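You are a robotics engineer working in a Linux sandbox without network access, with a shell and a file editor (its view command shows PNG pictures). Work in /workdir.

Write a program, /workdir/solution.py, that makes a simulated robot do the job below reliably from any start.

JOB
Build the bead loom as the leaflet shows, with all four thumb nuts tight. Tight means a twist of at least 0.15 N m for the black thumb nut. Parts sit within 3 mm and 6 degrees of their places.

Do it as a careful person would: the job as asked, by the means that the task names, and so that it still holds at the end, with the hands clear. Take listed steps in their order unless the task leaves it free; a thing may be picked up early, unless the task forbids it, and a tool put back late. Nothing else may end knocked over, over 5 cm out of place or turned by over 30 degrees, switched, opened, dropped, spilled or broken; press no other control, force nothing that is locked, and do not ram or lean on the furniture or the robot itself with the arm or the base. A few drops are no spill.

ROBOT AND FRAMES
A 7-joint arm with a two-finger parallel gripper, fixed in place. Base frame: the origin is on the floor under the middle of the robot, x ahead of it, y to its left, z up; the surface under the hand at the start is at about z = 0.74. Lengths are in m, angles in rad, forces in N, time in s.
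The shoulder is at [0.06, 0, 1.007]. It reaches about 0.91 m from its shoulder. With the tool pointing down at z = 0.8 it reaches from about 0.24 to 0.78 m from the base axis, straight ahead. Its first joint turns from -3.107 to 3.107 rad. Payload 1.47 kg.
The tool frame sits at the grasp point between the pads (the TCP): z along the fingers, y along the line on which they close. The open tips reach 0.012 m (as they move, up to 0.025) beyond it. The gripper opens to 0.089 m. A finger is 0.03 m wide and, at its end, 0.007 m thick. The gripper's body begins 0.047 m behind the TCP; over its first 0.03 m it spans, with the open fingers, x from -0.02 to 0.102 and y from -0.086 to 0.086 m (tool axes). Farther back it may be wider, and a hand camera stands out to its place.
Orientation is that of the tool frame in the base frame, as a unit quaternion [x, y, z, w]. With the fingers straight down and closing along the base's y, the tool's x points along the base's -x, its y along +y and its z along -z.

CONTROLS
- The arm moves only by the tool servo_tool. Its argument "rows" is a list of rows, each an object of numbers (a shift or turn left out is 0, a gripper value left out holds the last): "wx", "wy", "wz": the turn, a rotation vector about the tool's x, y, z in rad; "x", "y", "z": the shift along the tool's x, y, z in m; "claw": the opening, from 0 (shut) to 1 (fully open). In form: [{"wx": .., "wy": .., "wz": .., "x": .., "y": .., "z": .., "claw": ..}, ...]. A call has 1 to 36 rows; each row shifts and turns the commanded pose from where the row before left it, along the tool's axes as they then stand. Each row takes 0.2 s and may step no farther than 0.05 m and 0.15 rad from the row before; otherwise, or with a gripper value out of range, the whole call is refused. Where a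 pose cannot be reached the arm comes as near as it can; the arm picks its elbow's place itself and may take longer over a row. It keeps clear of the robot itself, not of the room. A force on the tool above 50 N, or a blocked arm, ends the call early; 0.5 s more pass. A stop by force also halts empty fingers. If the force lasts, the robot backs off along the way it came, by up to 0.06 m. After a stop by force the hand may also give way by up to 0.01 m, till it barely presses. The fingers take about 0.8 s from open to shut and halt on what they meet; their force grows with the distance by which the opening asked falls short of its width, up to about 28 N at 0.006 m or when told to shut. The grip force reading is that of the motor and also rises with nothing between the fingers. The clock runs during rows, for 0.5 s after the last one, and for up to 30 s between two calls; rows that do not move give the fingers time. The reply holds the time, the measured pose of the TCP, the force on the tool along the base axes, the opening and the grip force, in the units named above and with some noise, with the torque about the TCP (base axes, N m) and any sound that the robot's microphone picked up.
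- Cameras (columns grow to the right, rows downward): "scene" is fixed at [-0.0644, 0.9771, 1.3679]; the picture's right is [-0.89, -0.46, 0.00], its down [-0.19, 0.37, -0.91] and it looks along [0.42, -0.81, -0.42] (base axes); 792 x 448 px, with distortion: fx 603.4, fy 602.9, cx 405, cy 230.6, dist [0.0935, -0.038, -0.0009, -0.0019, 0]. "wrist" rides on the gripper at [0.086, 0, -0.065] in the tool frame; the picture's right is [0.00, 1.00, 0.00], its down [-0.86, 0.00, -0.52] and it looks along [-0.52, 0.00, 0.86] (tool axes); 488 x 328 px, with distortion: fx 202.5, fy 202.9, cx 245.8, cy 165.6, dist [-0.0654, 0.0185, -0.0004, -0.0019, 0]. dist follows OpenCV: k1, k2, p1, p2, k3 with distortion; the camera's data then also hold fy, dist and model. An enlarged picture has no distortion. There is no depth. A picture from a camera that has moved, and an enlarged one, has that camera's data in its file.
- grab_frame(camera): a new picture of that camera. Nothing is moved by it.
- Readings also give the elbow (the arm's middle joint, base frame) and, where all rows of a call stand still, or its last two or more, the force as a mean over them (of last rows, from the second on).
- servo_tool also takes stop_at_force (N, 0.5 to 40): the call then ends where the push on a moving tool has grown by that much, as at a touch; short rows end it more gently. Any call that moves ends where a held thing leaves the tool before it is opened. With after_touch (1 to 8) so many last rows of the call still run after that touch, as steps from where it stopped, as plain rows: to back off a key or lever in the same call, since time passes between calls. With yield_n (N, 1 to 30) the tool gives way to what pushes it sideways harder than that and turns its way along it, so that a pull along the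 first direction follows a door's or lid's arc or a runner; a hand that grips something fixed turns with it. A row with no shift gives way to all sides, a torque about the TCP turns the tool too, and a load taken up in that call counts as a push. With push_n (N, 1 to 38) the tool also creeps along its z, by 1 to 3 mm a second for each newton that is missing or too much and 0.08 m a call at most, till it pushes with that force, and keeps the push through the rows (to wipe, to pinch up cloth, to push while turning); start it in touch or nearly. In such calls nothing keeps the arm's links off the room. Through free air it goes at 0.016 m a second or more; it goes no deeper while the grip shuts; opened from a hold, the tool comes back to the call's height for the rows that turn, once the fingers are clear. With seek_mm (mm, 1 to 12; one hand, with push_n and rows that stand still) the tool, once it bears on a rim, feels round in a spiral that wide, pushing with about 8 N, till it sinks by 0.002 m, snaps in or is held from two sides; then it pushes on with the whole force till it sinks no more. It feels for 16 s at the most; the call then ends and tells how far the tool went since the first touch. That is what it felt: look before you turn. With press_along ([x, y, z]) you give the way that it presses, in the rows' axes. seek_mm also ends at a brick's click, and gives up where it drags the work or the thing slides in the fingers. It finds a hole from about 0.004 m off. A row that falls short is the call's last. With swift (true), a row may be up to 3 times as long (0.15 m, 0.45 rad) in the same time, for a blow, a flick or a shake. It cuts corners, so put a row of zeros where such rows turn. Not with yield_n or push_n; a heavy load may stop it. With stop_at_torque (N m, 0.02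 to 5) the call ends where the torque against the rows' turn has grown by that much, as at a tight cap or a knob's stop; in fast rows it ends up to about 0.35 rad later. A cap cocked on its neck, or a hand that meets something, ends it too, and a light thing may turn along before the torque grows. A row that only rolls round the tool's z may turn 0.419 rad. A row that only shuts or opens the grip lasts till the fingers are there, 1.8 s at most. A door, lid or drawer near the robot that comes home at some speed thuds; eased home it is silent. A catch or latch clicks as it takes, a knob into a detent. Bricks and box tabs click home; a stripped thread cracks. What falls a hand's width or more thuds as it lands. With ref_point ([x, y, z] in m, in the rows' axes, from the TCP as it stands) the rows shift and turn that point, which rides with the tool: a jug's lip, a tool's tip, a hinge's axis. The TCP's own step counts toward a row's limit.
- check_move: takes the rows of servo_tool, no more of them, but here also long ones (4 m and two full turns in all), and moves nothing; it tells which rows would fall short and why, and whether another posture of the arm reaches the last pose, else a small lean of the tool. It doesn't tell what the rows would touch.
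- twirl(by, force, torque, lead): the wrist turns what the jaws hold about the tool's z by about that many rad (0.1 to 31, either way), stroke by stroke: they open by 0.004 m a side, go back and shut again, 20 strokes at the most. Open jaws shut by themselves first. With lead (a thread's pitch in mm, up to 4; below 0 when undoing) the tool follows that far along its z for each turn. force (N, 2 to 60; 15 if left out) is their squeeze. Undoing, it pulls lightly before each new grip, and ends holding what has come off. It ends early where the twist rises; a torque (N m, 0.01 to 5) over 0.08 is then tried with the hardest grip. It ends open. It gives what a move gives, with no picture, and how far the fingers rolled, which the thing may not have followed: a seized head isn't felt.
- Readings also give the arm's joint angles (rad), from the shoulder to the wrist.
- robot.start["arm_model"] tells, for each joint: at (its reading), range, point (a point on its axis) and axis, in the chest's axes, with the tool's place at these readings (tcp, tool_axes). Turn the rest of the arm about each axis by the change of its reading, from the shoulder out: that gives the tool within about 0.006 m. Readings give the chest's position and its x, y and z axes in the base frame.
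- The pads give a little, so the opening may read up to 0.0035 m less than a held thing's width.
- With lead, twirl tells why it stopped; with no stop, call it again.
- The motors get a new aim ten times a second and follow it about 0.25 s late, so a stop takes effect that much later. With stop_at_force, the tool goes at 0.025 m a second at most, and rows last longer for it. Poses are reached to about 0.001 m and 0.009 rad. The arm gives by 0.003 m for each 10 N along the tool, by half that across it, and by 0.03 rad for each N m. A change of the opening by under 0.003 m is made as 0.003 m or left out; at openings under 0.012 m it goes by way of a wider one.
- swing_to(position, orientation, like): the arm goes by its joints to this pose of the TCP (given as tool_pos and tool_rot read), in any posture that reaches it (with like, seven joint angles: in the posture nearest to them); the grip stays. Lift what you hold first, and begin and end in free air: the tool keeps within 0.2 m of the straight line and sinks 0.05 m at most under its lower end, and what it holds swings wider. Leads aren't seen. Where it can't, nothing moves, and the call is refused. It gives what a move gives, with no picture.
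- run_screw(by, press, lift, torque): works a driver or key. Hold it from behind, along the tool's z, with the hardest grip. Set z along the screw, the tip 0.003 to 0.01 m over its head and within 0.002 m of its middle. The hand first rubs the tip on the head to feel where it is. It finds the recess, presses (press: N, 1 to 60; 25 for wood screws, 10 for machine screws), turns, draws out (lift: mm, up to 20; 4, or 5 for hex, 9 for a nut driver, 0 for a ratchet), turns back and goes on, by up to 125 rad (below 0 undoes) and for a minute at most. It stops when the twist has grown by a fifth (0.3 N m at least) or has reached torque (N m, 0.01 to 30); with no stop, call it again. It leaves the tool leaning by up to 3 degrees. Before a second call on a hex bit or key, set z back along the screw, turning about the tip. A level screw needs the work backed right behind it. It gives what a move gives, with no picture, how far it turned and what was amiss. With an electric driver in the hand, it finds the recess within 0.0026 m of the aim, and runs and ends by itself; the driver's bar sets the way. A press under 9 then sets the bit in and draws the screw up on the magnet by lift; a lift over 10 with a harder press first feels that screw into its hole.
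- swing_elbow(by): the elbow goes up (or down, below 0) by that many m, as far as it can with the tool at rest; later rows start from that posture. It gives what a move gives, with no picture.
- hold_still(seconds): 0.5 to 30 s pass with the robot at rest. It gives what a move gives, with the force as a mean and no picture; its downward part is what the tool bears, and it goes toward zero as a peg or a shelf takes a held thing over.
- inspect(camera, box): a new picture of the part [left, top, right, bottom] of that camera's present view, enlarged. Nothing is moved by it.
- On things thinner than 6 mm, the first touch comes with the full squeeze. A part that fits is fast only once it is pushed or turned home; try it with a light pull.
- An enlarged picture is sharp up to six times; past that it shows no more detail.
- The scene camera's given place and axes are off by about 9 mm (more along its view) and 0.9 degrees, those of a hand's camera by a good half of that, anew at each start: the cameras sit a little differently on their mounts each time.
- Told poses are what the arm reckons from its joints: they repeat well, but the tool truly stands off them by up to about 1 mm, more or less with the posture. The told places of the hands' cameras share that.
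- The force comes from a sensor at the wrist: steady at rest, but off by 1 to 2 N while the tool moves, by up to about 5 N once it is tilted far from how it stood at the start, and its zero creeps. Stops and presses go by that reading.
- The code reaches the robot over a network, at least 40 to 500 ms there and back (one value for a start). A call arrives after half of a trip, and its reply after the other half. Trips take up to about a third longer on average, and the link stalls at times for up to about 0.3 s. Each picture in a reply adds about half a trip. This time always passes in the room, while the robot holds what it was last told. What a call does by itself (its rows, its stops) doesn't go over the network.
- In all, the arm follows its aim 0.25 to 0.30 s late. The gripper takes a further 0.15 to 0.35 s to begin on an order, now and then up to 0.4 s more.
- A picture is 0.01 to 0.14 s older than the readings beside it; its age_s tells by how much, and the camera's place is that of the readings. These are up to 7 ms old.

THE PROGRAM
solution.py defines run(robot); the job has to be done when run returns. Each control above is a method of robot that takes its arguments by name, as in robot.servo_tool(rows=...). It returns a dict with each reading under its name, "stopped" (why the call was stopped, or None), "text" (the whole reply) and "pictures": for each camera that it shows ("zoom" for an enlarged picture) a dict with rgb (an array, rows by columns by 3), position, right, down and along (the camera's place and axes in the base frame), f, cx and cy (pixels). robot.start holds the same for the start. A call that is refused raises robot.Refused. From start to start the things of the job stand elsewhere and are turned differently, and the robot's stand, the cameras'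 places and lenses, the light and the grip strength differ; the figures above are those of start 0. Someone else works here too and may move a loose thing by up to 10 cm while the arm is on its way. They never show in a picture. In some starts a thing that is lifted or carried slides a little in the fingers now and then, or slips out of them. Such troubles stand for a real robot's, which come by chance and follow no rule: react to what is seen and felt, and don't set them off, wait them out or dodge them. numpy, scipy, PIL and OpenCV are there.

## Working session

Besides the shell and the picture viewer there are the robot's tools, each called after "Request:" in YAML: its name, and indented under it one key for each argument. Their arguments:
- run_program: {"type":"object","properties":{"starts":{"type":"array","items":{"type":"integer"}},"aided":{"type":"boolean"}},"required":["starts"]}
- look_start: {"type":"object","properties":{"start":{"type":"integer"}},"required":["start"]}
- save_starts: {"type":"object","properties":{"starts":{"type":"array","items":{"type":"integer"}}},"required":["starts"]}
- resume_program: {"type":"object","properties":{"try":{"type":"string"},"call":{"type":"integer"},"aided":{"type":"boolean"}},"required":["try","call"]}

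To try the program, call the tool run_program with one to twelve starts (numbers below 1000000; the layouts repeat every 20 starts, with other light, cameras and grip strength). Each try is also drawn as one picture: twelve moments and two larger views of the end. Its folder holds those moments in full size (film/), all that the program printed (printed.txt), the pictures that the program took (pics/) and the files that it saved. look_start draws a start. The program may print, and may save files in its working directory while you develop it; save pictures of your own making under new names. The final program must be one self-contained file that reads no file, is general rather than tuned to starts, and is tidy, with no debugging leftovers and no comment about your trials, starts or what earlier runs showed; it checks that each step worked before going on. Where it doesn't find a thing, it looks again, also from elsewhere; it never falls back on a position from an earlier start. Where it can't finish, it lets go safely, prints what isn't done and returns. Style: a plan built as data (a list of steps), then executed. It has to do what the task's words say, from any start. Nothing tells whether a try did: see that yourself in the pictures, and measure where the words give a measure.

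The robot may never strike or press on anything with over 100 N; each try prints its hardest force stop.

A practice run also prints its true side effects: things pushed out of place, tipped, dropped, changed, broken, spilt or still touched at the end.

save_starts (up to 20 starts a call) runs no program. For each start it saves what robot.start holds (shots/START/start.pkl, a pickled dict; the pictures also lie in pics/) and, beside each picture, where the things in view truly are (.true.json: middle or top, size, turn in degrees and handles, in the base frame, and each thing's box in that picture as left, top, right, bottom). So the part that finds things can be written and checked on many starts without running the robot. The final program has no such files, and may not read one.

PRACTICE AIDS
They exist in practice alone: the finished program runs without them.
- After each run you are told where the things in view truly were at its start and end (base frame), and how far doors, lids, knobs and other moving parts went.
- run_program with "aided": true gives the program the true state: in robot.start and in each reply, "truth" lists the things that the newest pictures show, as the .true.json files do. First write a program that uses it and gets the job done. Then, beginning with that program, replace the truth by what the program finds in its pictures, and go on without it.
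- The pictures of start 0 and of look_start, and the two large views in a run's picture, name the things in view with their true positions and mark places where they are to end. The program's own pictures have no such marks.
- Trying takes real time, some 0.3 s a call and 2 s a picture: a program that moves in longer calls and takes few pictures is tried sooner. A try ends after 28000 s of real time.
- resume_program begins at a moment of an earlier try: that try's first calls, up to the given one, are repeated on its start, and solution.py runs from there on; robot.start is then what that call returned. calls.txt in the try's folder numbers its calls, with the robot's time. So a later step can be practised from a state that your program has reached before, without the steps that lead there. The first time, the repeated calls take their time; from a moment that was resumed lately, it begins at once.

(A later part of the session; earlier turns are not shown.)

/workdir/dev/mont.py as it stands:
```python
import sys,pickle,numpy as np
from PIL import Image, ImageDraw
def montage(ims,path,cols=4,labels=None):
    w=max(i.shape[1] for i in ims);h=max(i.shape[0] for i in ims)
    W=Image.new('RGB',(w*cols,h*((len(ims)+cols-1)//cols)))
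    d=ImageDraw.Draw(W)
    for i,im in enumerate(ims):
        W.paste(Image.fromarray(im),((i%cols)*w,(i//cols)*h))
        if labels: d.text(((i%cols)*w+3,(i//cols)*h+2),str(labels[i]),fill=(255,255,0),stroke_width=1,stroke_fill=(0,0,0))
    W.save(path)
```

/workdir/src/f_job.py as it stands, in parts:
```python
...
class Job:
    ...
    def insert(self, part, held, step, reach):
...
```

```bash
cd /workdir; f() { grep -v -E '^(tool_|contact_f|mean f|moment|opening|finger_f|joint ang|elbow|chest|refine|fill)' $1 | sed -e 's/; the commanded pose.*//' -e 's/the force on the tool changed by as much as was asked/F/' -e 's/[a-z ]*turn about the tool.*//' -e 's/ joints .*//' | cut -c1-200; }; f runs/010_start1/log.txt; f runs/010_start10/log.txt
```

```text
mount [-2.12  0.65  0.42] [-2.46 10.99  1.01] bed [0.42 0.32 0.74]
detect thumb nut [0.64 0.63 0.62 0.61 0.57 0.57 0.21 0.14 0.1  0.1 ]
detect reel [0.79 0.79 0.79 0.79 0.21 0.21 0.21 0.18 0.16 0.16 0.15 0.13 0.12 0.11 0.11 0.1 ]
detect post [0.68 0.67 0.61 0.61 0.59 0.59 0.32 0.29 0.27 0.27 0.26 0.23 0.23 0.17 0.15 0.14 0.14 0.13 0.12 0.12 0.08 0.05 0.05 0.03]
detect roller [0.7  0.7  0.64 0.64 0.23 0.21 0.21 0.19 0.18 0.17 0.15 0.14 0.11 0.11 0.1  0.  ]
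found {'post': 4, 'roller': 2, 'thumb nut': 4, 'comb': 2, 'pin': 1, 'reel': 2} [np.float64(0.28), np.float64(0.19)]
errors [1.2, 1.8, 1.3, 1.2, 1.2, 0.7, 1.5, 0.2, 0.9, 0.1, 1.4, 59.2, 1.1, 0.7, 1.2, 1.1]
== post 1 44.3
pick 0.0 [0. 0. 0.] lean [-0.   -0.04  0.43] red 0.0
mount [ 0.8   2.13 -3.42] [-3.01  5.65 -8.45] bed [ 0.5  -0.11  0.74]
detect thumb nut [0.6  0.6  0.6  0.56 0.54 0.54 0.52 0.16 0.  ]
detect reel [0.76 0.69 0.65 0.18 0.17 0.16 0.14 0.14 0.14 0.13 0.13 0.13 0.1  0.1  0.08]
detect post [0.65 0.6  0.58 0.52 0.52 0.46 0.29 0.29 0.29 0.28 0.23 0.22 0.19 0.13 0.11 0.1  0.1  0.09 0.08 0.08 0.07 0.07 0.05 0.  ]
detect roller [0.73 0.73 0.72 0.4  0.17 0.17 0.17 0.14 0.13 0.12 0.12 0.1  0.1  0.1  0.09 0.  ]
found {'post': 4, 'roller': 2, 'thumb nut': 4, 'comb': 2, 'pin': 2, 'reel': 2} [np.float64(0.1), np.float64(0.3)]
errors [1.0, 0.6, 0.3, 0.8, 1.4, 0.9, 0.8, 0.5, 1.2, 0.9, 0.5, 0.7, 0.5, 0.3, 0.8, 0.5]
== post 1 44.7
pick 0.74 [-0.77  0.33 -1.01] lean [ 0.   -0.   -0.36] red 0.0
  down None [-0.61 -0.25  0.18]
  grip 17.9 28.4 [ 0.56 -0.08  0.2 ]
  lift None 17.9 [0.7 0.1 0. ]
  carry None 17.9 roll 1.011
  sight 0.93 [ 0.26  0.64 -0.68] [0.05 0.06 0.05] bed 0.76 [ 0.05  0.38 -0.6 ] [-0.02 -0.01  0.  ]
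  sight 0.94 [-0.08 -0.21  0.23] [-0.    0.04  0.04] bed 0.75 [-0.17 -0.37 -0.03] [ 0.03 -0.03 -0.01]
  above [  0.86   0.01 -60.6 ]
  touch [ 0.18  0.02 -4.61] [0.1 0.4 0.2] stopped in row 20: F
  seek [-0.12  0.55  1.  ] [-1.01  0.92  6.29]
the tool went since the first touch: [-0.0004, -0.0001, -0.0052]
stopped in row 3: it sank and bears again, or is held from two sides
  result 0.90 [ 0.52  0.46 -2.  ] [ 0.39 -0.16 -0.47]
== post 2 100.6
pick 0.63 [ 0.1   0.76 -0.61] lean [ 0.   -0.    0.86] red 0.0
  down None [ 0.06 -0.08 -0.28]
  grip 17.9 28.1 [0.32 0.05 0.21]
  lift None 17.9 [ 0.7 -0.1  0. ]
  carry None 17.9 roll 0.929
  sight 0.93 [ 0.35 -0.38 -0.89] [ 0.14 -0.13 -0.18] bed 0.77 [ 0.19 -0.14  0.07] [ 0.02  0.07 -0.01]
  sight 0.90 [ 0.31  0.19 -0.25] [-0.15  0.   -0.04] bed 0.73 [ 0.08 -0.05 -0.17] [ 0.    0.09 -0.02]
  above [  0.64  -0.27 -59.93]
  touch [-0.09 -0.44 -4.63] [0.2 0.2 0.4] stopped in row 21: F
  seek [-0.97  0.6   0.47] [-1.47  1.19  7.04]
the tool went since the first touch: [-0.0013, 0.0008, -0.0051]
stopped in row 3: it sank and bears again, or is held from two sides
  result 0.88 [ 1.15  0.63 -1.33] [ 0.4  -0.65  0.1 ]
== post 3 123.7
pick 0.77 [-0.71 -0.17 -0.17] lean [-0.   -0.    0.41] red 0.0
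  down None [-0.29  0.41  0.41]
  grip 34.1 28.1 [ 0.21 -0.29  0.12]
  lift None 34.1 [0.1 0.2 0. ]
  carry None 34.1 roll -0.028
  sight 0.84 [-0.33  1.26 -0.13] [-0.26  0.6   0.08] bed 0.72 [-0.43  0.3   0.53] [-0.01 -0.01  0.09]
  sight 0.78 [ 0.18 -0.81 -0.16] [ 0.07 -0.11 -0.12] bed 0.63 [-0.04 -0.15  0.27] [-0.05 -0.02  0.03]
  above [ -1.36  -0.59 -60.15]
  touch [-0.1  -0.07 -4.76] [0.  0.  0.8] stopped in row 20: F
  seek [-0.85 -0.23  0.44] [-2.58 -1.01  7.64]
the tool went since the first touch: [-0.0013, 0.0004, -0.0053]
stopped in row 3: it sank and bears again, or is held from two sides
  result 0.76 [ 0.43  0.34 -0.45] [-0.24 -0.02 -0.3 ]
== post 4 148.9
pick 0.76 [-0.24 -0.41  0.25] lean [ 0.   -0.01  0.59] red 0.0
  down None [ 0.14 -0.52  0.39]
  grip 34.1 28.1 [ 0.25 -0.34  0.32]
  lift None 34.1 [ 0.2 -0.2 -0.5]
  carry None 34.1 roll -0.029
  sight 0.86 [-0.97  0.4  -0.41] [0.15 0.35 0.18] bed 0.76 [ 0.02 -0.29 -0.05] [-0.    0.02 -0.07]
  sight 0.84 [ 0.52 -0.17 -0.22] [-0.01 -0.04 -0.01] bed 0.82 [-0.01 -0.09 -0.17] [ 0.02 -0.01  0.04]
  above [ -0.85   0.14 -59.8 ]
  touch [ 0.07 -0.7  -5.31] [ 0.  -0.7  1.1] stopped in row 20: F
  seek [-1.17 -0.12  0.21] [-1.46 -0.56  7.44]
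the tool went since the first touch: [-0.0014, -0.0008, -0.0052]
stopped in row 3: it sank and bears again, or is held from two sides
  result 0.87 [ 0.29  1.35 -0.91] [-0.06  0.41  0.05]
== roller 1 174.2
pick 0.55 [-0.26  0.65 -0.75] lean [ 0.01 -0.    0.92] red 0.0
  down None [ 0.53 -0.37 -0.59]
  grip 20.8 27.8 [-0.48 -0.33  0.49]
  lift None 20.8 [ 0.4  0.2 -0.4]
  carry None 20.8 roll -0.591
  sight 0.70 [-1.73  0.41 -2.21] [ 0.01 -4.89 -0.08] bed 0.67 [-0.39  0.1   0.03] [-0.03 -0.   -0.06]
  sight 0.72 [ 0.08  0.16 -0.22] [ 0.    0.03 -0.05] bed 0.65 [ 0.08  0.09 -0.06] [-0.    0.07 -0.02]
  above [  2.55   0.85 -27.26]
  touch [  1.85   0.29 -19.8 ] [ 0.5 -0.6 -0.1] stopped in row 8: F
  seek [ 0.62 -0.28 -0.88] [-0.29 -0.09  3.31]
the tool went since the first touch: [0.0001, 0.0005, -0.0184]
stopped in row 3: it sank and bears again, or is held from two sides
  result 0.85 [ 0.73 -1.9  -0.25] [ 0.13 -1.23  0.09]
== roller 2 201.4
pick 0.65 [ 0.25 -0.22 -0.09] lean [-0.   -0.   -1.08] red 0.0
  down None [ 0.06  0.12 -0.08]
  grip 20.8 27.8 [0.05 0.1  0.49]
  lift None 20.8 [ 0.   0.2 -0.5]
  carry None 20.8 roll -0.044
  sight 0.56 [-0.7   1.23 -1.72] [ 0.   -4.19  0.26] bed 0.71 [-0.14 -0.08 -0.12] [0.04 0.02 0.13]
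  sight 0.77 [ 1.28 -0.34 -1.43] [ 0.01 -0.26 -0.13] bed 0.69 [0.07 0.07 0.16] [ 0.04 -0.03  0.02]
  above [  2.05   0.2  -28.12]
  touch [ 0.17  0.29 -5.59] [0.2 0.2 1. ] stopped in row 11: F
  seek [-1.36  6.07 -1.32] [-1.11 -0.13  7.71]
the tool went since the first touch: [-0.0005, -0.0059, -0.0036]
stopped in row 3: it sank and bears again, or is held from two sides
  result 0.22 [ 0.97 -0.69  3.71] [ 0.19 -1.85 -0.93]
== thumb nut 1 234.7
pick 0.56 [-0.42 -0.04  0.33] lean [0.01 0.   0.08] red 0.0
  down None [-0.16  0.05 -0.87]
  grip 24.4 28.1 [0.17 0.1  0.13]
  lift None 24.4 [0.5 0.2 0.1]
  carry None 24.4 roll -0.048
  sight 0.85 [-0.26  0.2  -0.16] [ 0.1  -0.17 -0.  ] bed 0.52 [-2.52 -0.25  0.17] [-0.01  0.11  0.04]
  sight 0.79 [-0.68  0.1   0.29] [ 0.01 -0.39  0.  ] bed 0.43 [-0.54 -0.31  0.63] [ 0.02  0.16 -0.02]
  above [  0.28   0.12 -14.2 ]
  touch [  0.25   0.   -10.9 ] [ 0.3 -0.1  0.8] stopped in row 5: F
  twirl [ -3.62   3.2  -13.42] -1.485 time_s: 303.9
fingers rolled: 7.33
strokes: 3
stopped: the grip shut on nothing
  twirl [ -3.62   3.2  -13.42] -1.485 time_s: 306.1
fingers rolled: 0.0
strokes: 0
stopped: the jaws are shut, and hold nothing
  twirl [ -3.62   3.2  -13.42] -1.485 time_s: 308.2
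fingers rolled: 0.0
strokes: 0
stopped: the jaws are shut, and hold nothing
  twirl [ -3.61   3.1  -13.42] -1.485 time_s: 310.4
fingers rolled: 0.0
strokes: 0
stopped: the jaws are shut, and hold nothing
  twirl [ -3.61   3.1  -13.42] -1.485 time_s: 312.5
fingers rolled: 0.0
strokes: 0
stopped: the jaws are shut, and hold nothing
  result 0.23 [ 2.71 -0.24  4.19] [-0.4  -2.89 -0.  ]
== thumb nut 2 315.1
pick 0.5 [ 0.35 -0.21  0.42] lean [-0.   -0.    0.02] red 0.0
  down None [ 0.35  0.39 -0.4 ]
  grip 24.8 27.5 [ 0.26 -0.13  0.46]
  lift None 24.8 [ 0.4 -0.6 -0.1]
  carry None 24.8 roll 0.128
  sight 0.84 [ 0.39  0.72 -0.31] [-0.01 -0.16 -0.  ] bed 0.38 [ 0.54 -0.78 -0.21] [-0.07  0.04 -0.56]
  sight 0.85 [ 0.17 -0.16  0.09] [ 0.02 -0.07  0.  ] bed 0.26 [ 0.95  0.87 -0.56] [-0.02  0.03 -0.11]
  above [ -0.41   0.31 -16.32]
  touch [ 0.3   0.54 -9.63] [ 0.3 -0.1  0.7] stopped in row 6: F
  twirl [  1.08  -1.18 -16.34] 0.084 time_s: 363.4
fingers rolled: 2.443
strokes: 2
stopped: the grip shut on nothing
  twirl [  1.08  -1.18 -16.44] 0.084 time_s: 365.5
fingers rolled: 0.0
strokes: 0
stopped: the jaws are shut, and hold nothing
  twirl [  1.08  -1.18 -16.44] 0.084 time_s: 367.7
fingers rolled: 0.0
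strokes: 0
stopped: the jaws are shut, and hold nothing
  twirl [  1.08  -1.18 -16.34] 0.084 time_s: 369.8
fingers rolled: 0.0
strokes: 0
stopped: the jaws are shut, and hold nothing
  twirl [  1.08  -1.18 -16.34] 0.084 time_s: 372.0
fingers rolled: 0.0
strokes: 0
stopped: the jaws are shut, and hold nothing
  result 0.15 [-0.59 -1.03  1.55] [-2.83 -0.17 -0.05]
== thumb nut 3 374.5
pick 0.57 [ 0.83 -0.68  0.37] lean [-0.    0.   -0.88] red 0.0
  down None [0.76 0.09 0.25]
  grip 24.8 27.8 [0.19 0.1  0.35]
  lift None 24.8 [-0.3 -0.2  0. ]
  carry None 24.8 roll 0.003
  sight 0.89 [ 0.98  2.19 -0.77] [-0.14 -0.5  -0.  ] bed 0.38 [-3.69  0.06  0.53] [ 0.04 -0.02  0.54]
  sight 0.87 [ 0.05 -0.07  0.57] [-0.19  0.2  -0.  ] bed 0.46 [-0.02 -1.61  0.08] [ 0.04 -0.04  0.14]
  above [  0.26   0.89 -15.38]
  touch [ -0.23  -0.25 -10.78] [ 0.1 -0.3  0.7] stopped in row 5: F
  twirl [ 0.52 -0.57 -7.28] -0.028 time_s: 415.9
fingers rolled: 2.443
strokes: 2
stopped: the grip shut on nothing
  twirl [ 0.45 -0.5  -7.28] -0.028 time_s: 418.0
fingers rolled: 0.0
strokes: 0
stopped: the jaws are shut, and hold nothing
  twirl [ 0.45 -0.5  -7.28] -0.028 time_s: 420.1
fingers rolled: 0.0
strokes: 0
stopped: the jaws are shut, and hold nothing
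  twirl [ 0.52 -0.57 -7.28] -0.028 time_s: 422.3
fingers rolled: 0.0
strokes: 0
stopped: the jaws are shut, and hold nothing
  twirl [ 0.52 -0.57 -7.28] -0.028 time_s: 424.4
fingers rolled: 0.0
strokes: 0
stopped: the jaws are shut, and hold nothing
  result 0.13 [ 0.36 -2.18  1.11] [-2.52 -5.81  0.15]
== thumb nut 4 426.9
pick 0.45 [0.37 0.12 0.64] lean [-0.    0.   -0.11] red 0.0
  down None [ 0.22  0.19 -0.12]
  grip 23.1 28.6 [0.19 0.02 0.28]
  lift None 23.1 [ 0.  -0.5 -0.4]
  carry None 23.1 roll -0.012
  sight 0.88 [-0.5   0.3   0.58] [ 0.05 -0.01 -0.  ] bed 0.37 [-0.28  0.93 -0.01] [ 0.02 -0.01  0.09]
  sight 0.86 [-0.61 -0.04  0.57] [-0.07  0.03  0.  ] bed 0.51 [ 0.02  3.8  -0.13] [0.02 0.   0.01]
  above [  0.08  -0.46 -14.89]
  touch [ 0.04  0.45 -8.99] [ 0.2 -0.4  0.7] stopped in row 7: F
  twirl [-0.26  2.96 -6.19] -0.284 time_s: 474.6
fingers rolled: 2.618
strokes: 2
stopped: the grip shut on nothing
  twirl [-0.26  2.96 -6.19] -0.284 time_s: 476.8
fingers rolled: 0.0
strokes: 0
stopped: the jaws are shut, and hold nothing
  twirl [-0.26  2.96 -6.19] -0.284 time_s: 478.9
fingers rolled: 0.0
strokes: 0
stopped: the jaws are shut, and hold nothing
  twirl [-0.26  2.96 -6.19] -0.284 time_s: 481.1
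fingers rolled: 0.0
strokes: 0
stopped: the jaws are shut, and hold nothing
  twirl [-0.26  2.96 -6.19] -0.284 time_s: 483.2
fingers rolled: 0.0
strokes: 0
stopped: the jaws are shut, and hold nothing
  result 0.11 [ 0.65 -0.97  2.12] [ 0.59 -2.56  0.01]
== comb 1 485.7
pick 0.15 [-0.75 -0.52 -0.2 ] lean [0.   0.   0.97] red 0.0
```

```bash
cd /workdir; cat > dev/mj.py <<'EOF'
import sys,glob,cv2
sys.path.insert(0,'/workdir/dev')
from mont import montage
d=sys.argv[1];sel=[]
for a in sys.argv[2:]:
    if '-' in a: x,y=map(int,a.split('-'));sel+=range(x,y+1)
    else: sel.append(int(a))
F=[glob.glob(f'{d}/v{i:03d}_*.jpg') for i in sel];F=[f[0] for f in F if f]
montage([cv2.imread(f)[...,::-1].copy() for f in F],'/workdir/pics/c.png',3,labels=[f.split('/')[-1][:-4] for f in F])
EOF
ls runs/010_start0/*.jpg | tr '\n' ' ' | sed 's/runs.010_start0.//g'; python dev/mj.py runs/010_start0 12-15 20-22 28-31 36-39
```

```text
v001_survey.jpg v002_survey.jpg v003_survey.jpg v004_survey.jpg v005_survey.jpg v006_survey.jpg v007_survey.jpg v008_survey.jpg v009_survey.jpg v010_survey.jpg v011_survey.jpg v012_pick.jpg v013_sight.jpg v014_sight.jpg v015_result.jpg v016_pick.jpg v017_sight.jpg v018_sight.jpg v019_result.jpg v020_pick.jpg v021_sight.jpg v022_sight.jpg v023_result.jpg v024_pick.jpg v025_sight.jpg v026_sight.jpg v027_result.jpg v028_pick.jpg v029_sight.jpg v030_sight.jpg v031_result.jpg v032_pick.jpg v033_sight.jpg v034_sight.jpg v035_result.jpg v036_pick.jpg v037_sight.jpg v038_sight.jpg v039_result.jpg v040_pick.jpg 
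```

View /workdir/pics/c.png

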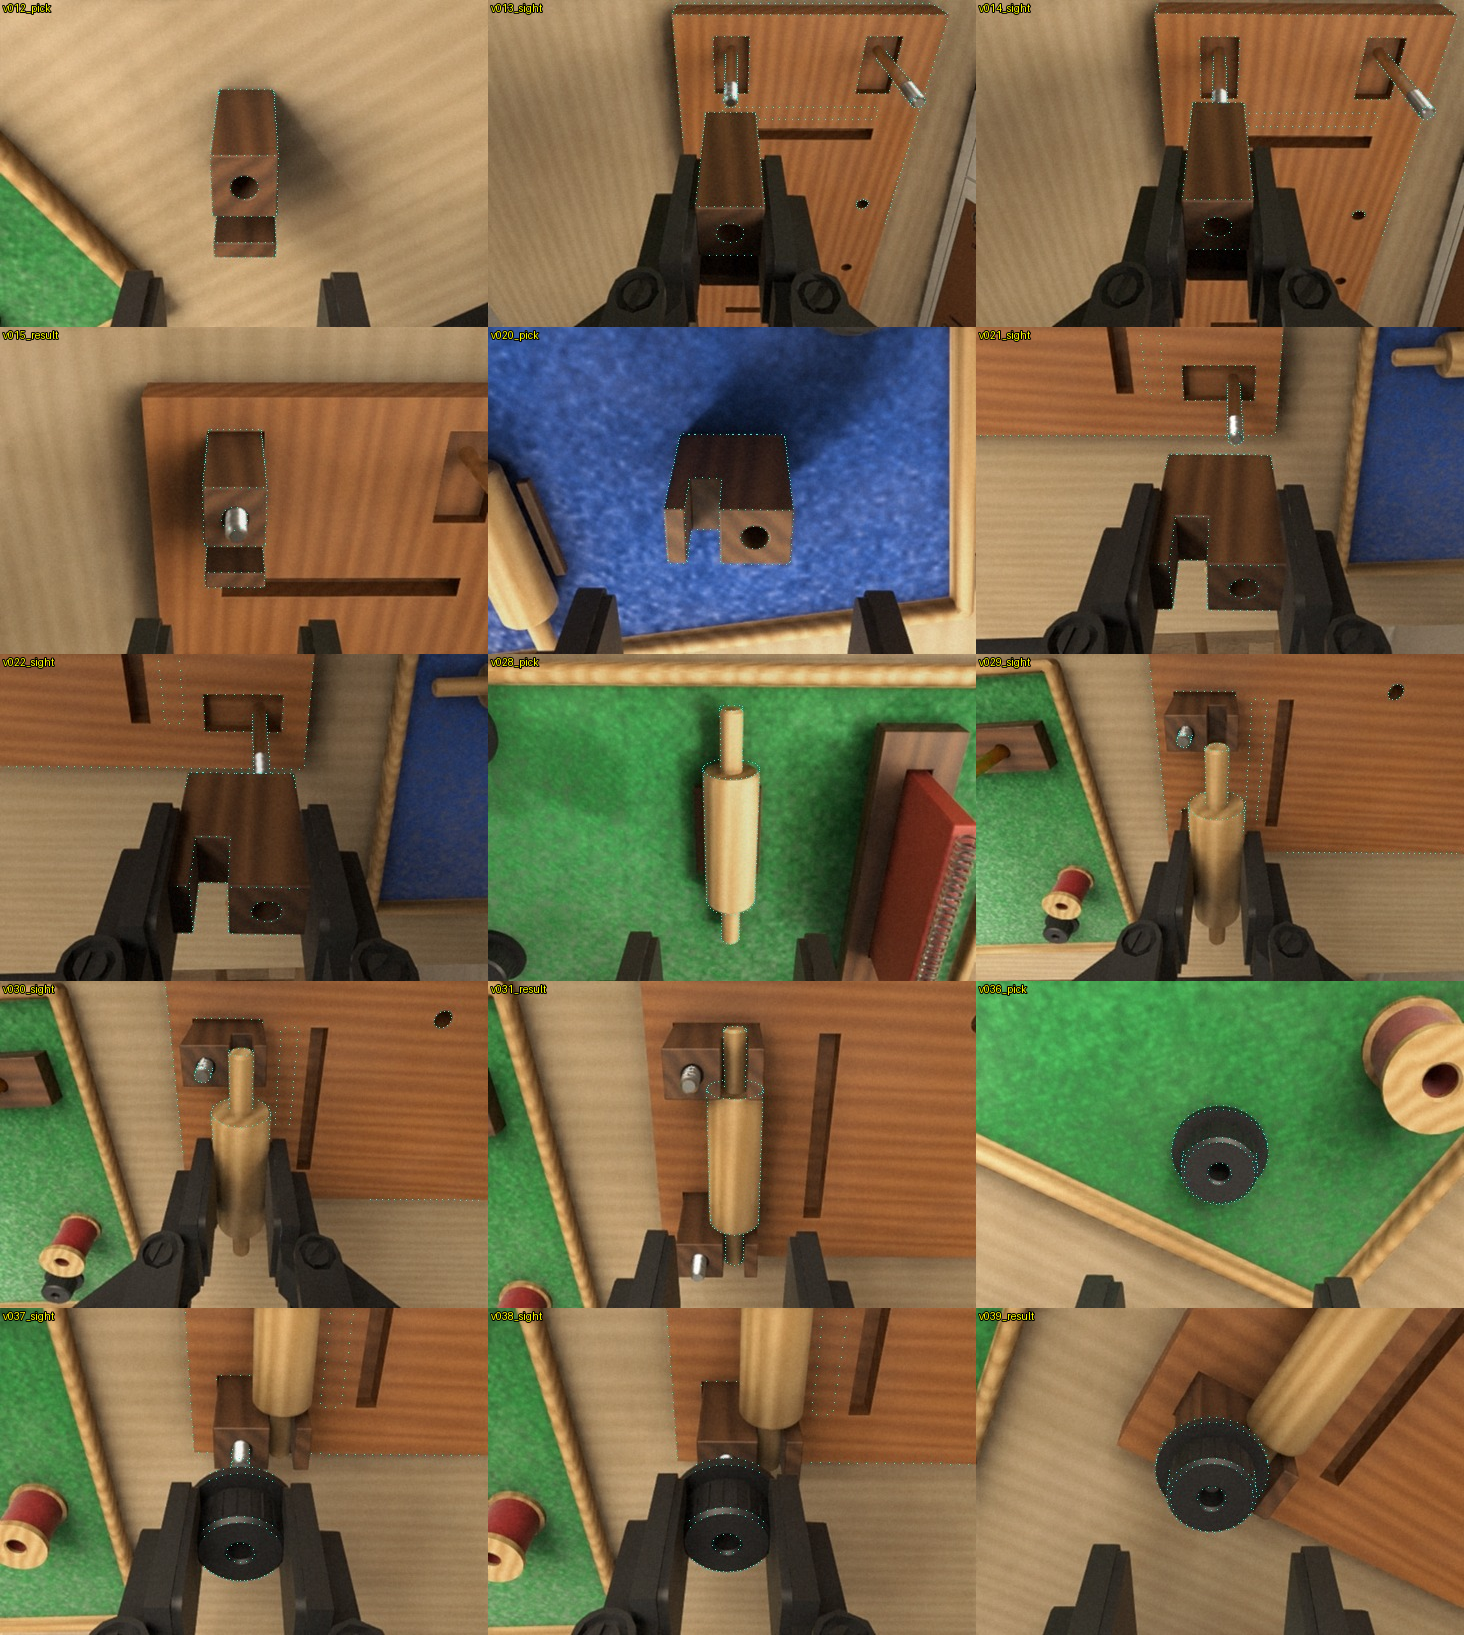

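```bash
cd /workdir; ls; ls src dev runs; wc -l src/*; cat build.sh
```

```text
build.sh
dev
pics
runs
shots
solution.py
src
start0
dev:
base.py
coarse.py
e1.py
e2.py
e3.py
he6.pkl
he6b.pkl
hooks.py
lib.py
m1.py
m2.py
mj.py
mont.py
p1.py
p1b.py
p2.py
ref.pkl
t1.py
v1.py
v2.py
v3.py
v4.py
v5.py
v6.py
vis0.py

runs:
002_start2
003_start2
004_start2
005_start0
006_start0
007_start0
008_start12
008_start17
008_start2
008_start7
009_start20
009_start21
009_start23
009_start24
009_start25
009_start26
009_start28
009_start30
009_start33
009_start35
009_start36
009_start39
010_start0
010_start1
010_start10
010_start15

src:
a_geometry.py
b_shapes.py
b_things.py
b_vision.py
c_arm.py
d_plan.py
e_scene.py
f_job.py
   64 src/a_geometry.py
  149 src/b_shapes.py
  126 src/b_things.py
  159 src/b_vision.py
  111 src/c_arm.py
  132 src/d_plan.py
  168 src/e_scene.py
  206 src/f_job.py
 1115 total
#!/bin/bash
# build.sh [dev|final] [extra files]
cd /workdir
SRC="src/a_geometry.py src/b_shapes.py src/b_vision.py src/b_things.py src/c_arm.py src/d_plan.py src/e_scene.py src/f_job.py"
if [ "$1" = final ]; then cat $SRC | grep -v '#dev$' > solution.py; else shift; cat $SRC dev/hooks.py "$@" > solution.py; fi
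python -c "compile(open('/workdir/solution.py').read(),'s','exec')" && wc -l solution.py
```

```bash
cd /workdir; cat src/a_geometry.py src/b_shapes.py src/b_things.py
```

```text
"""Builds the bead loom: posts, rollers, thumb nuts, combs, pins and reels, as the leaflet orders them."""
import itertools
from dataclasses import dataclass, field
from functools import cache, cached_property

import cv2
import numpy as np
from scipy.spatial.transform import Rotation

MM = 1e-3
X, Y, Z = np.eye(3)


# ---------------------------------------------------------------- poses (4 x 4 matrices)

def pose(at=(0, 0, 0), turn=(0, 0, 0)):
    """A pose from a position and a rotation vector or matrix."""
    T = np.eye(4)
    T[:3, :3] = turn if np.ndim(turn) == 2 else cv2.Rodrigues(np.asarray(turn, float))[0]
    T[:3, 3] = at
    return T


def flat(x, y, z, yaw=0.0):
    return pose((x, y, z), (0, 0, yaw))


def inv(T):
    return pose(-T[:3, :3].T @ T[:3, 3], T[:3, :3].T)


def apply(T, points):
    return np.asarray(points) @ T[:3, :3].T + T[:3, 3]


def shifted(T, by):
    return pose(T[:3, 3] + by, T[:3, :3])


def rotvec(T):
    return Rotation.from_matrix(T[:3, :3]).as_rotvec()


def yaw_of(T):
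    return np.arctan2(T[1, 0], T[0, 0])


def wrap(angle):
    return (angle + np.pi) % (2 * np.pi) - np.pi


def unit(v):
    return v / (np.linalg.norm(v, axis=-1, keepdims=True) + 1e-12)


def norm(v):
    return float(np.linalg.norm(v))


def turn_between(a, b):
    """The shortest rotation vector that takes direction a to direction b."""
    axis = np.cross(a, b)
    return unit(axis) * np.arctan2(norm(axis), np.dot(a, b))



# ---------------------------------------------------------------- shapes

def spaced(low, high, spacing):
    count = max(2, round((high - low) / spacing))
    return low + (np.arange(count) + 0.5) * (high - low) / count


def circle(radius, spacing):
    """Evenly spread directions round the z axis."""
    angles = spaced(0, 2 * np.pi, min(spacing / radius, 0.5))
    return np.c_[np.cos(angles), np.sin(angles), 0 * angles]


class Shape:
    """A union of solids in a thing's own frame, with its edges and skin. Given in mm, kept in m.

    blocks: (x0, x1, y0, y1, z0, z1); rods: (x, y, z0, z1, radius);
    fuzz: blocks that show no clear edges; holes: (x, y, z, radius) and slots: (x0, x1, y0, y1, z),
    which are mouths in level faces.
    """

    def __init__(self, blocks=(), rods=(), fuzz=(), holes=(), slots=(), spacing=2.5):
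        self.blocks = np.reshape([*blocks, *fuzz], (-1, 3, 2)) * MM
        self.sharp = self.blocks[:len(blocks)]
        self.rods = np.reshape(rods, (-1, 5)) * MM
        self.holes = np.reshape(holes, (-1, 4)) * MM
        self.slots = np.reshape(slots, (-1, 5)) * MM
        self.spacing = spacing * MM

    def gap(self, points):
        """The signed distance of each point from the shape."""
        low, high = self.blocks[..., 0], self.blocks[..., 1]
        beyond = np.maximum(low - points[:, None], points[:, None] - high)
        x, y, z0, z1, radius = self.rods.T
        aside = np.hypot(points[:, :1] - x, points[:, 1:2] - y) - radius
        past = np.stack([aside, np.maximum(z0 - points[:, 2:], points[:, 2:] - z1)], -1)
        gaps = [np.linalg.norm(np.maximum(d, 0), axis=-1) + np.minimum(d.max(-1), 0) for d in (beyond, past)]
        return np.hstack(gaps).min(1)

    def hides(self, points, eye, margin=-0.15 * MM):
        """Which points have this shape, grown by margin, between them and the eye."""
        rays = eye - points
        rays[abs(rays) < 1e-9] = 1e-9
        hidden = np.zeros(len(points), bool)
        for low, high in self.blocks.transpose(0, 2, 1):
            a, b = (low - margin - points) / rays, (high + margin - points) / rays
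            hidden |= np.minimum(np.maximum(a, b).min(1), 1) > np.maximum(np.minimum(a, b).max(1), 0)
        for x, y, z0, z1, radius in self.rods:
            offsets = points[:, :2] - (x, y)
            square, along = (rays[:, :2] ** 2).sum(1), (offsets * rays[:, :2]).sum(1)
            chord = np.sqrt(np.maximum(along ** 2 - square * ((offsets ** 2).sum(1) - (radius + margin) ** 2), 0))
            a, b = (z0 - margin - points[:, 2]) / rays[:, 2], (z1 + margin - points[:, 2]) / rays[:, 2]
            enter = np.maximum((-along - chord) / square, np.minimum(a, b))
            leave = np.minimum((-along + chord) / square, np.maximum(a, b))
            hidden |= np.minimum(leave, 1) > np.maximum(enter, 0)
        return hidden

    def box_edges(self, box, axes):
        for axis in axes:
            others = [i for i in range(3) if i != axis]
            for corner in set(itertools.product(*box[others])):
                steps = spaced(*box[axis], self.spacing)
                points = np.zeros((len(steps), 3))
                points[:, axis], points[:, others] = steps, corner
                yield points, *(np.tile(np.eye(3)[i], (len(steps), 1)) for i in (axis, *others))

    def ring_edge(self, x, y, z, radius):
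        out = circle(radius, self.spacing)
        return (x, y, z) + radius * out, np.cross(Z, out), out, np.tile(Z, (len(out), 1))

    @cached_property
    def edges(self):
        """Points on the outer creases and on the mouths, with their tangents."""
        creases = [edge for box in self.sharp for edge in self.box_edges(box, range(3))]
        creases += [self.ring_edge(x, y, z, radius) for x, y, *ends, radius in self.rods for z in ends]
        points, tangents, a, b = map(np.vstack, zip(*creases))
        filled = sum(self.gap(points + 0.1 * MM * (i * a + j * b)) < 0 for i in (-1, 1) for j in (-1, 1))
        mouths = [self.ring_edge(*hole) for hole in self.holes]
        for *outline, z in self.slots:
            mouths += self.box_edges(np.reshape([*outline, z, z], (3, 2)), range(2))
        return (np.vstack([points[filled == 1], *(mouth[0] for mouth in mouths)]),
                np.vstack([tangents[filled == 1], *(mouth[1] for mouth in mouths)]))

    def outline(self, eye):
        """The edges and the rods' flanks that are seen from the eye."""
        points, tangents = [self.edges[0]], [self.edges[1]]
        for x, y, z0, z1, radius in self.rods:
            bearing = np.arctan2(eye[1] - y, eye[0] - x)
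            half = np.arccos(min(1, radius / np.hypot(eye[0] - x, eye[1] - y)))
            heights = spaced(z0, z1, min(self.spacing, 2.5 * MM))[:, None]
            for angle in (bearing - half, bearing + half):
                points.append((x + radius * np.cos(angle), y + radius * np.sin(angle), 0) + heights * Z)
                tangents.append(np.tile(Z, (len(heights), 1)))
        points, tangents = np.vstack(points), np.vstack(tangents)
        seen = ~self.hides(points, eye)
        return points[seen], tangents[seen]

    @cached_property
    def skin(self):
        """Points spread over the surface."""
        faces = []
        for box in self.blocks:
            steps = [np.linspace(*ends, len(spaced(*ends, 1.5 * self.spacing)) + 1) for ends in box]
            faces.append(np.stack(np.meshgrid(*steps), -1).reshape(-1, 3))
        for x, y, z0, z1, radius in self.rods:
            for r in np.arange(radius, 0, -1.5 * self.spacing):
                for z in np.linspace(z0, z1, len(spaced(z0, z1, 1.5 * self.spacing)) + 1):
                    faces.append((x, y, z) + r * circle(r, 1.5 * self.spacing))
        points = np.vstack(faces)
        return points[self.gap(points) > -1e-6]

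    @cached_property
    def corners(self):
        return np.array([corner for box in self.blocks for corner in itertools.product(*box)])

    @cached_property
    def middle(self):
        return (self.skin.min(0) + self.skin.max(0)) / 2

    @cached_property
    def radius(self):
        return np.linalg.norm(self.skin - self.middle, axis=1).max()

    @cached_property
    def core(self):
        """A few points inside the first solid."""
        x, y, z0, z1, radius = self.rods[0] if len(self.rods) else np.zeros(5)
        box = self.blocks[0] if len(self.blocks) else [(x - radius, x + radius), (y - radius, y + radius), (z0, z1)]
        return np.array(list(itertools.product(*(np.linspace(*ends, 5)[1:-1] for ends in box))))


def tip_reach(opening):
    """How far the fingertips stand beyond the TCP."""
    return np.sqrt(0.055 ** 2 - (opening / 2 - 0.009) ** 2) - 0.030


PALM = [(-45, 45, -60, 60, -300, -77), (-72, -45, -20, 20, -130, -85)]
CAMERA_HOUSING = [(45, 106, -18, 18, -120, -45)]


def hand_shape(opening, extras=CAMERA_HOUSING):
    """The fingers, their links and the palm, in the tool's frame."""
    y, tip = opening / 2 / MM, tip_reach(opening) / MM
    finger = [(15, y, y + 7, tip - 42, tip), (9, y + 7, y + 14, tip - 42, tip - 9),
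              (16, y, y + 26, tip - 50, tip - 33), (20, 0, y + 42, -80, tip - 48)]
    return Shape(blocks=[(-x, x, *sorted((side * y0, side * y1)), z0, z1)
                         for x, y0, y1, z0, z1 in finger for side in (-1, 1)] + PALM + extras)


# ---------------------------------------------------------------- the things and the plan

TABLE = 0.74
FELT = 5 * MM
BED_TOP = 18 * MM
QUARTER = np.pi / 2
CORNERS = [(end, side) for end in (-1, 1) for side in (-1, 1)]
SPINS = [flat(0, 0, 0, angle) for angle in np.arange(24) * np.pi / 12]


@dataclass(eq=False)
class Kind:
    """A sort of thing.

    hue: see View.hue. rests: how it can rest, the usual way first, each as a turn and the yaw after which it
    looks the same. turns: the poses in which it is the same thing. pinches: a frame (y along the jaws' travel,
    z the usual way in) and the width there. bites: how far the fingertips may go past that frame, in mm.
    """
    name: str
    shape: Shape
    hue: tuple
    rests: list = field(default_factory=lambda: [((0, 0, 0), np.pi)])
    turns: list = field(default_factory=lambda: [np.eye(4)])
    pinches: list = field(default_factory=list)
    bites: tuple = ()

    def stances(self, step, rests=slice(1)):
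        """Its poses at rest round the origin, turned in steps that move its ends by about one and a half steps."""
        poses = []
        for turn, period in self.rests[rests]:
            T = pose(turn=turn) @ pose(-self.shape.middle)
            T = shifted(T, -apply(T, self.shape.skin)[:, 2].min() * Z)
            count = int(period * self.shape.radius / (1.7 * step)) + 1
            poses += [flat(0, 0, 0, period * i / count) @ T for i in range(count)]
        return poses


def from_above(height, yaw=0.0):
    return flat(0, 0, height * MM, yaw) @ pose(turn=(np.pi, 0, 0))


def with_flip(turns, height):
    return turns + [from_above(height) @ T for T in turns]


BED = Kind("bed", Shape(
    blocks=[(-170, 170, -70, 70, 0, 18)], rods=[(148 * end, 40 * side, 10, 66, 3) for end, side in CORNERS],
    holes=[(35 * end, 50, 18, 4.1) for end in (-1, 1)],
    slots=[(110 * end - 4.3, 110 * end + 4.3, -45.3, 45.3, 18) for end in (-1, 1)]
    + [(141 * end - 17.5, 141 * end + 17.5, 40 * side - 9.5, 40 * side + 9.5, 18) for end, side in CORNERS],
    spacing=4), (0.42, -0.46))
TRAY = Shape(blocks=[(-140, 140, -105, 105, 0, 5), (-140, -133, -105, 105, 0, 14), (133, 140, -105, 105, 0, 14),
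                     (-140, 140, -105, -98, 0, 14), (-140, 140, 98, 105, 0, 14)], spacing=6)
TRAYS = [Kind("green tray", TRAY, (-0.45, -0.45)), Kind("blue tray", TRAY, (-0.15, 0.32))]
LEAFLET = Kind("leaflet", Shape(blocks=[(0, 1, -210, 210, 0, 297)], spacing=10), (0.08, -0.1))
HOLDER = Kind("holder", Shape(blocks=[(-15, 15, -87.5, 87.5, 0, 12)], spacing=4), (0.35, -0.3))

POST = Kind("post", Shape(blocks=[(-2.4, 17, -9, 9, 0, 45), (-17, -11.6, -9, 9, 0, 45), (-17, 17, -9, 9, 0, 28.6)],
                          holes=[(7, 0, z, 3.75) for z in (0, 45)], spacing=2), (0.25, -0.3),
            rests=[(QUARTER * turn, 2 * np.pi) for turn in (0 * X, X, -X, Y, -Y, 2 * X)],
            pinches=[(from_above(33), 18 * MM), (from_above(33, QUARTER), 34 * MM)], bites=(12, 6, 0, -5))
ROLLER = Kind("roller", Shape(rods=[(0, 0, -30, 30, 10.5), (0, 0, -52, 52, 4)], spacing=2), (0.2, -0.3),
              rests=[(QUARTER * Y, np.pi)], turns=with_flip(SPINS[:1], 0),
              pinches=[(pose(turn=QUARTER * Y), 21 * MM)], bites=(4, 0, -3))
NUT = Kind("thumb nut", Shape(rods=[(0, 0, 0, 15, 12), (0, 0, 0, 3, 16), (0, 0, 0, 16, 11)],
                              holes=[(0, 0, z, 3.7) for z in (0, 16)], spacing=2), (-0.05, -0.12),
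           rests=[(0 * X, 0), (np.pi * X, 0)], turns=SPINS, pinches=[(from_above(10), 24 * MM)], bites=(5, 2, -1))
COMB = Kind("comb", Shape(blocks=[(-3.8, 3.8, -45, 45, 0, 52)], fuzz=[(-3, 3, -43, 43, 52, 58)]), (0.6, -0.25),
            rests=[(0 * X, np.pi), (QUARTER * Y, 2 * np.pi)], turns=SPINS[::12],
            pinches=[(flat(0, y * MM, 0) @ from_above(48, QUARTER), 7.6 * MM) for y in (0, -20, 20)],
            bites=(10, 8, 6, 4, 2, 0))
PIN = Kind("pin", Shape(rods=[(0, 0, 1, 54, 4), (0, 0, 0, 55, 3)], spacing=2), (0.3, -0.45),
           rests=[(0 * X, 0), (QUARTER * Y, np.pi)], turns=with_flip(SPINS, 55),
           pinches=[(from_above(42), 8 * MM)], bites=(12, 6, 0, -3, -6))
REEL = Kind("reel", Shape(rods=[(0, 0, 0, 30, 13), (0, 0, 0, 3, 15), (0, 0, 27, 30, 15)],
                          holes=[(0, 0, z, 4.65) for z in (0, 30)], spacing=2), (0.2, -0.3),
            rests=[(0 * X, 0), (QUARTER * Y, np.pi)], turns=with_flip(SPINS, 30),
            pinches=[(from_above(15), 30 * MM)], bites=(10, 5, 0))
IN_HOLDER = {COMB: flat(0, 27.5 * MM, 2 * MM), PIN: flat(0, -57.5 * MM, 2 * MM)}


@dataclass(eq=False)
class Thing:
    kind: Kind
    pose: np.ndarray
    step: "Step" = None
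    redness: float = 0.0

    @property
    def shape(self):
        return self.kind.shape

    @property
    def middle(self):
        return apply(self.pose, self.shape.middle)


@dataclass(eq=False)
class Step:
    """One part to fit. seat: its pose on the bed; rims: the heights above the seat (mm) at which it meets a guide."""
    name: str
    kind: Kind
    seat: np.ndarray
    rims: tuple
    twist: float = 0.0
    red: bool = None


def on_bed(x, y, z, yaw=0.0):
    return flat(x * MM, y * MM, z * MM, yaw)


PLAN = [
    *(Step(f"post {i}", POST, on_bed(141 * end, 40 * side, 12, np.pi * (end < 0)), (55, 6))
      for i, (end, side) in enumerate(CORNERS, 1)),
    *(Step(f"roller {i}", ROLLER, on_bed(134 * end, 0, 44.6, QUARTER) @ pose(turn=QUARTER * Y), (23,))
      for i, end in enumerate((-1, 1), 1)),
    *(Step(f"thumb nut {i}", NUT, on_bed(148 * end, 40 * side, 57), (10,), twist=0.25)
      for i, (end, side) in enumerate(CORNERS, 1)),
    *(Step(f"comb {i}", COMB, on_bed(110 * end, 0, 8), (10,)) for i, end in enumerate((-1, 1), 1)),
    *(Step(f"pin {i}", PIN, on_bed(35 * end, 50, 8), (10,)) for i, end in enumerate((-1, 1), 1)),
    Step("red reel", REEL, on_bed(-35, 50, 18), (45,), red=True),
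    Step("white reel", REEL, on_bed(35, 50, 18), (45,), red=False),
]
```

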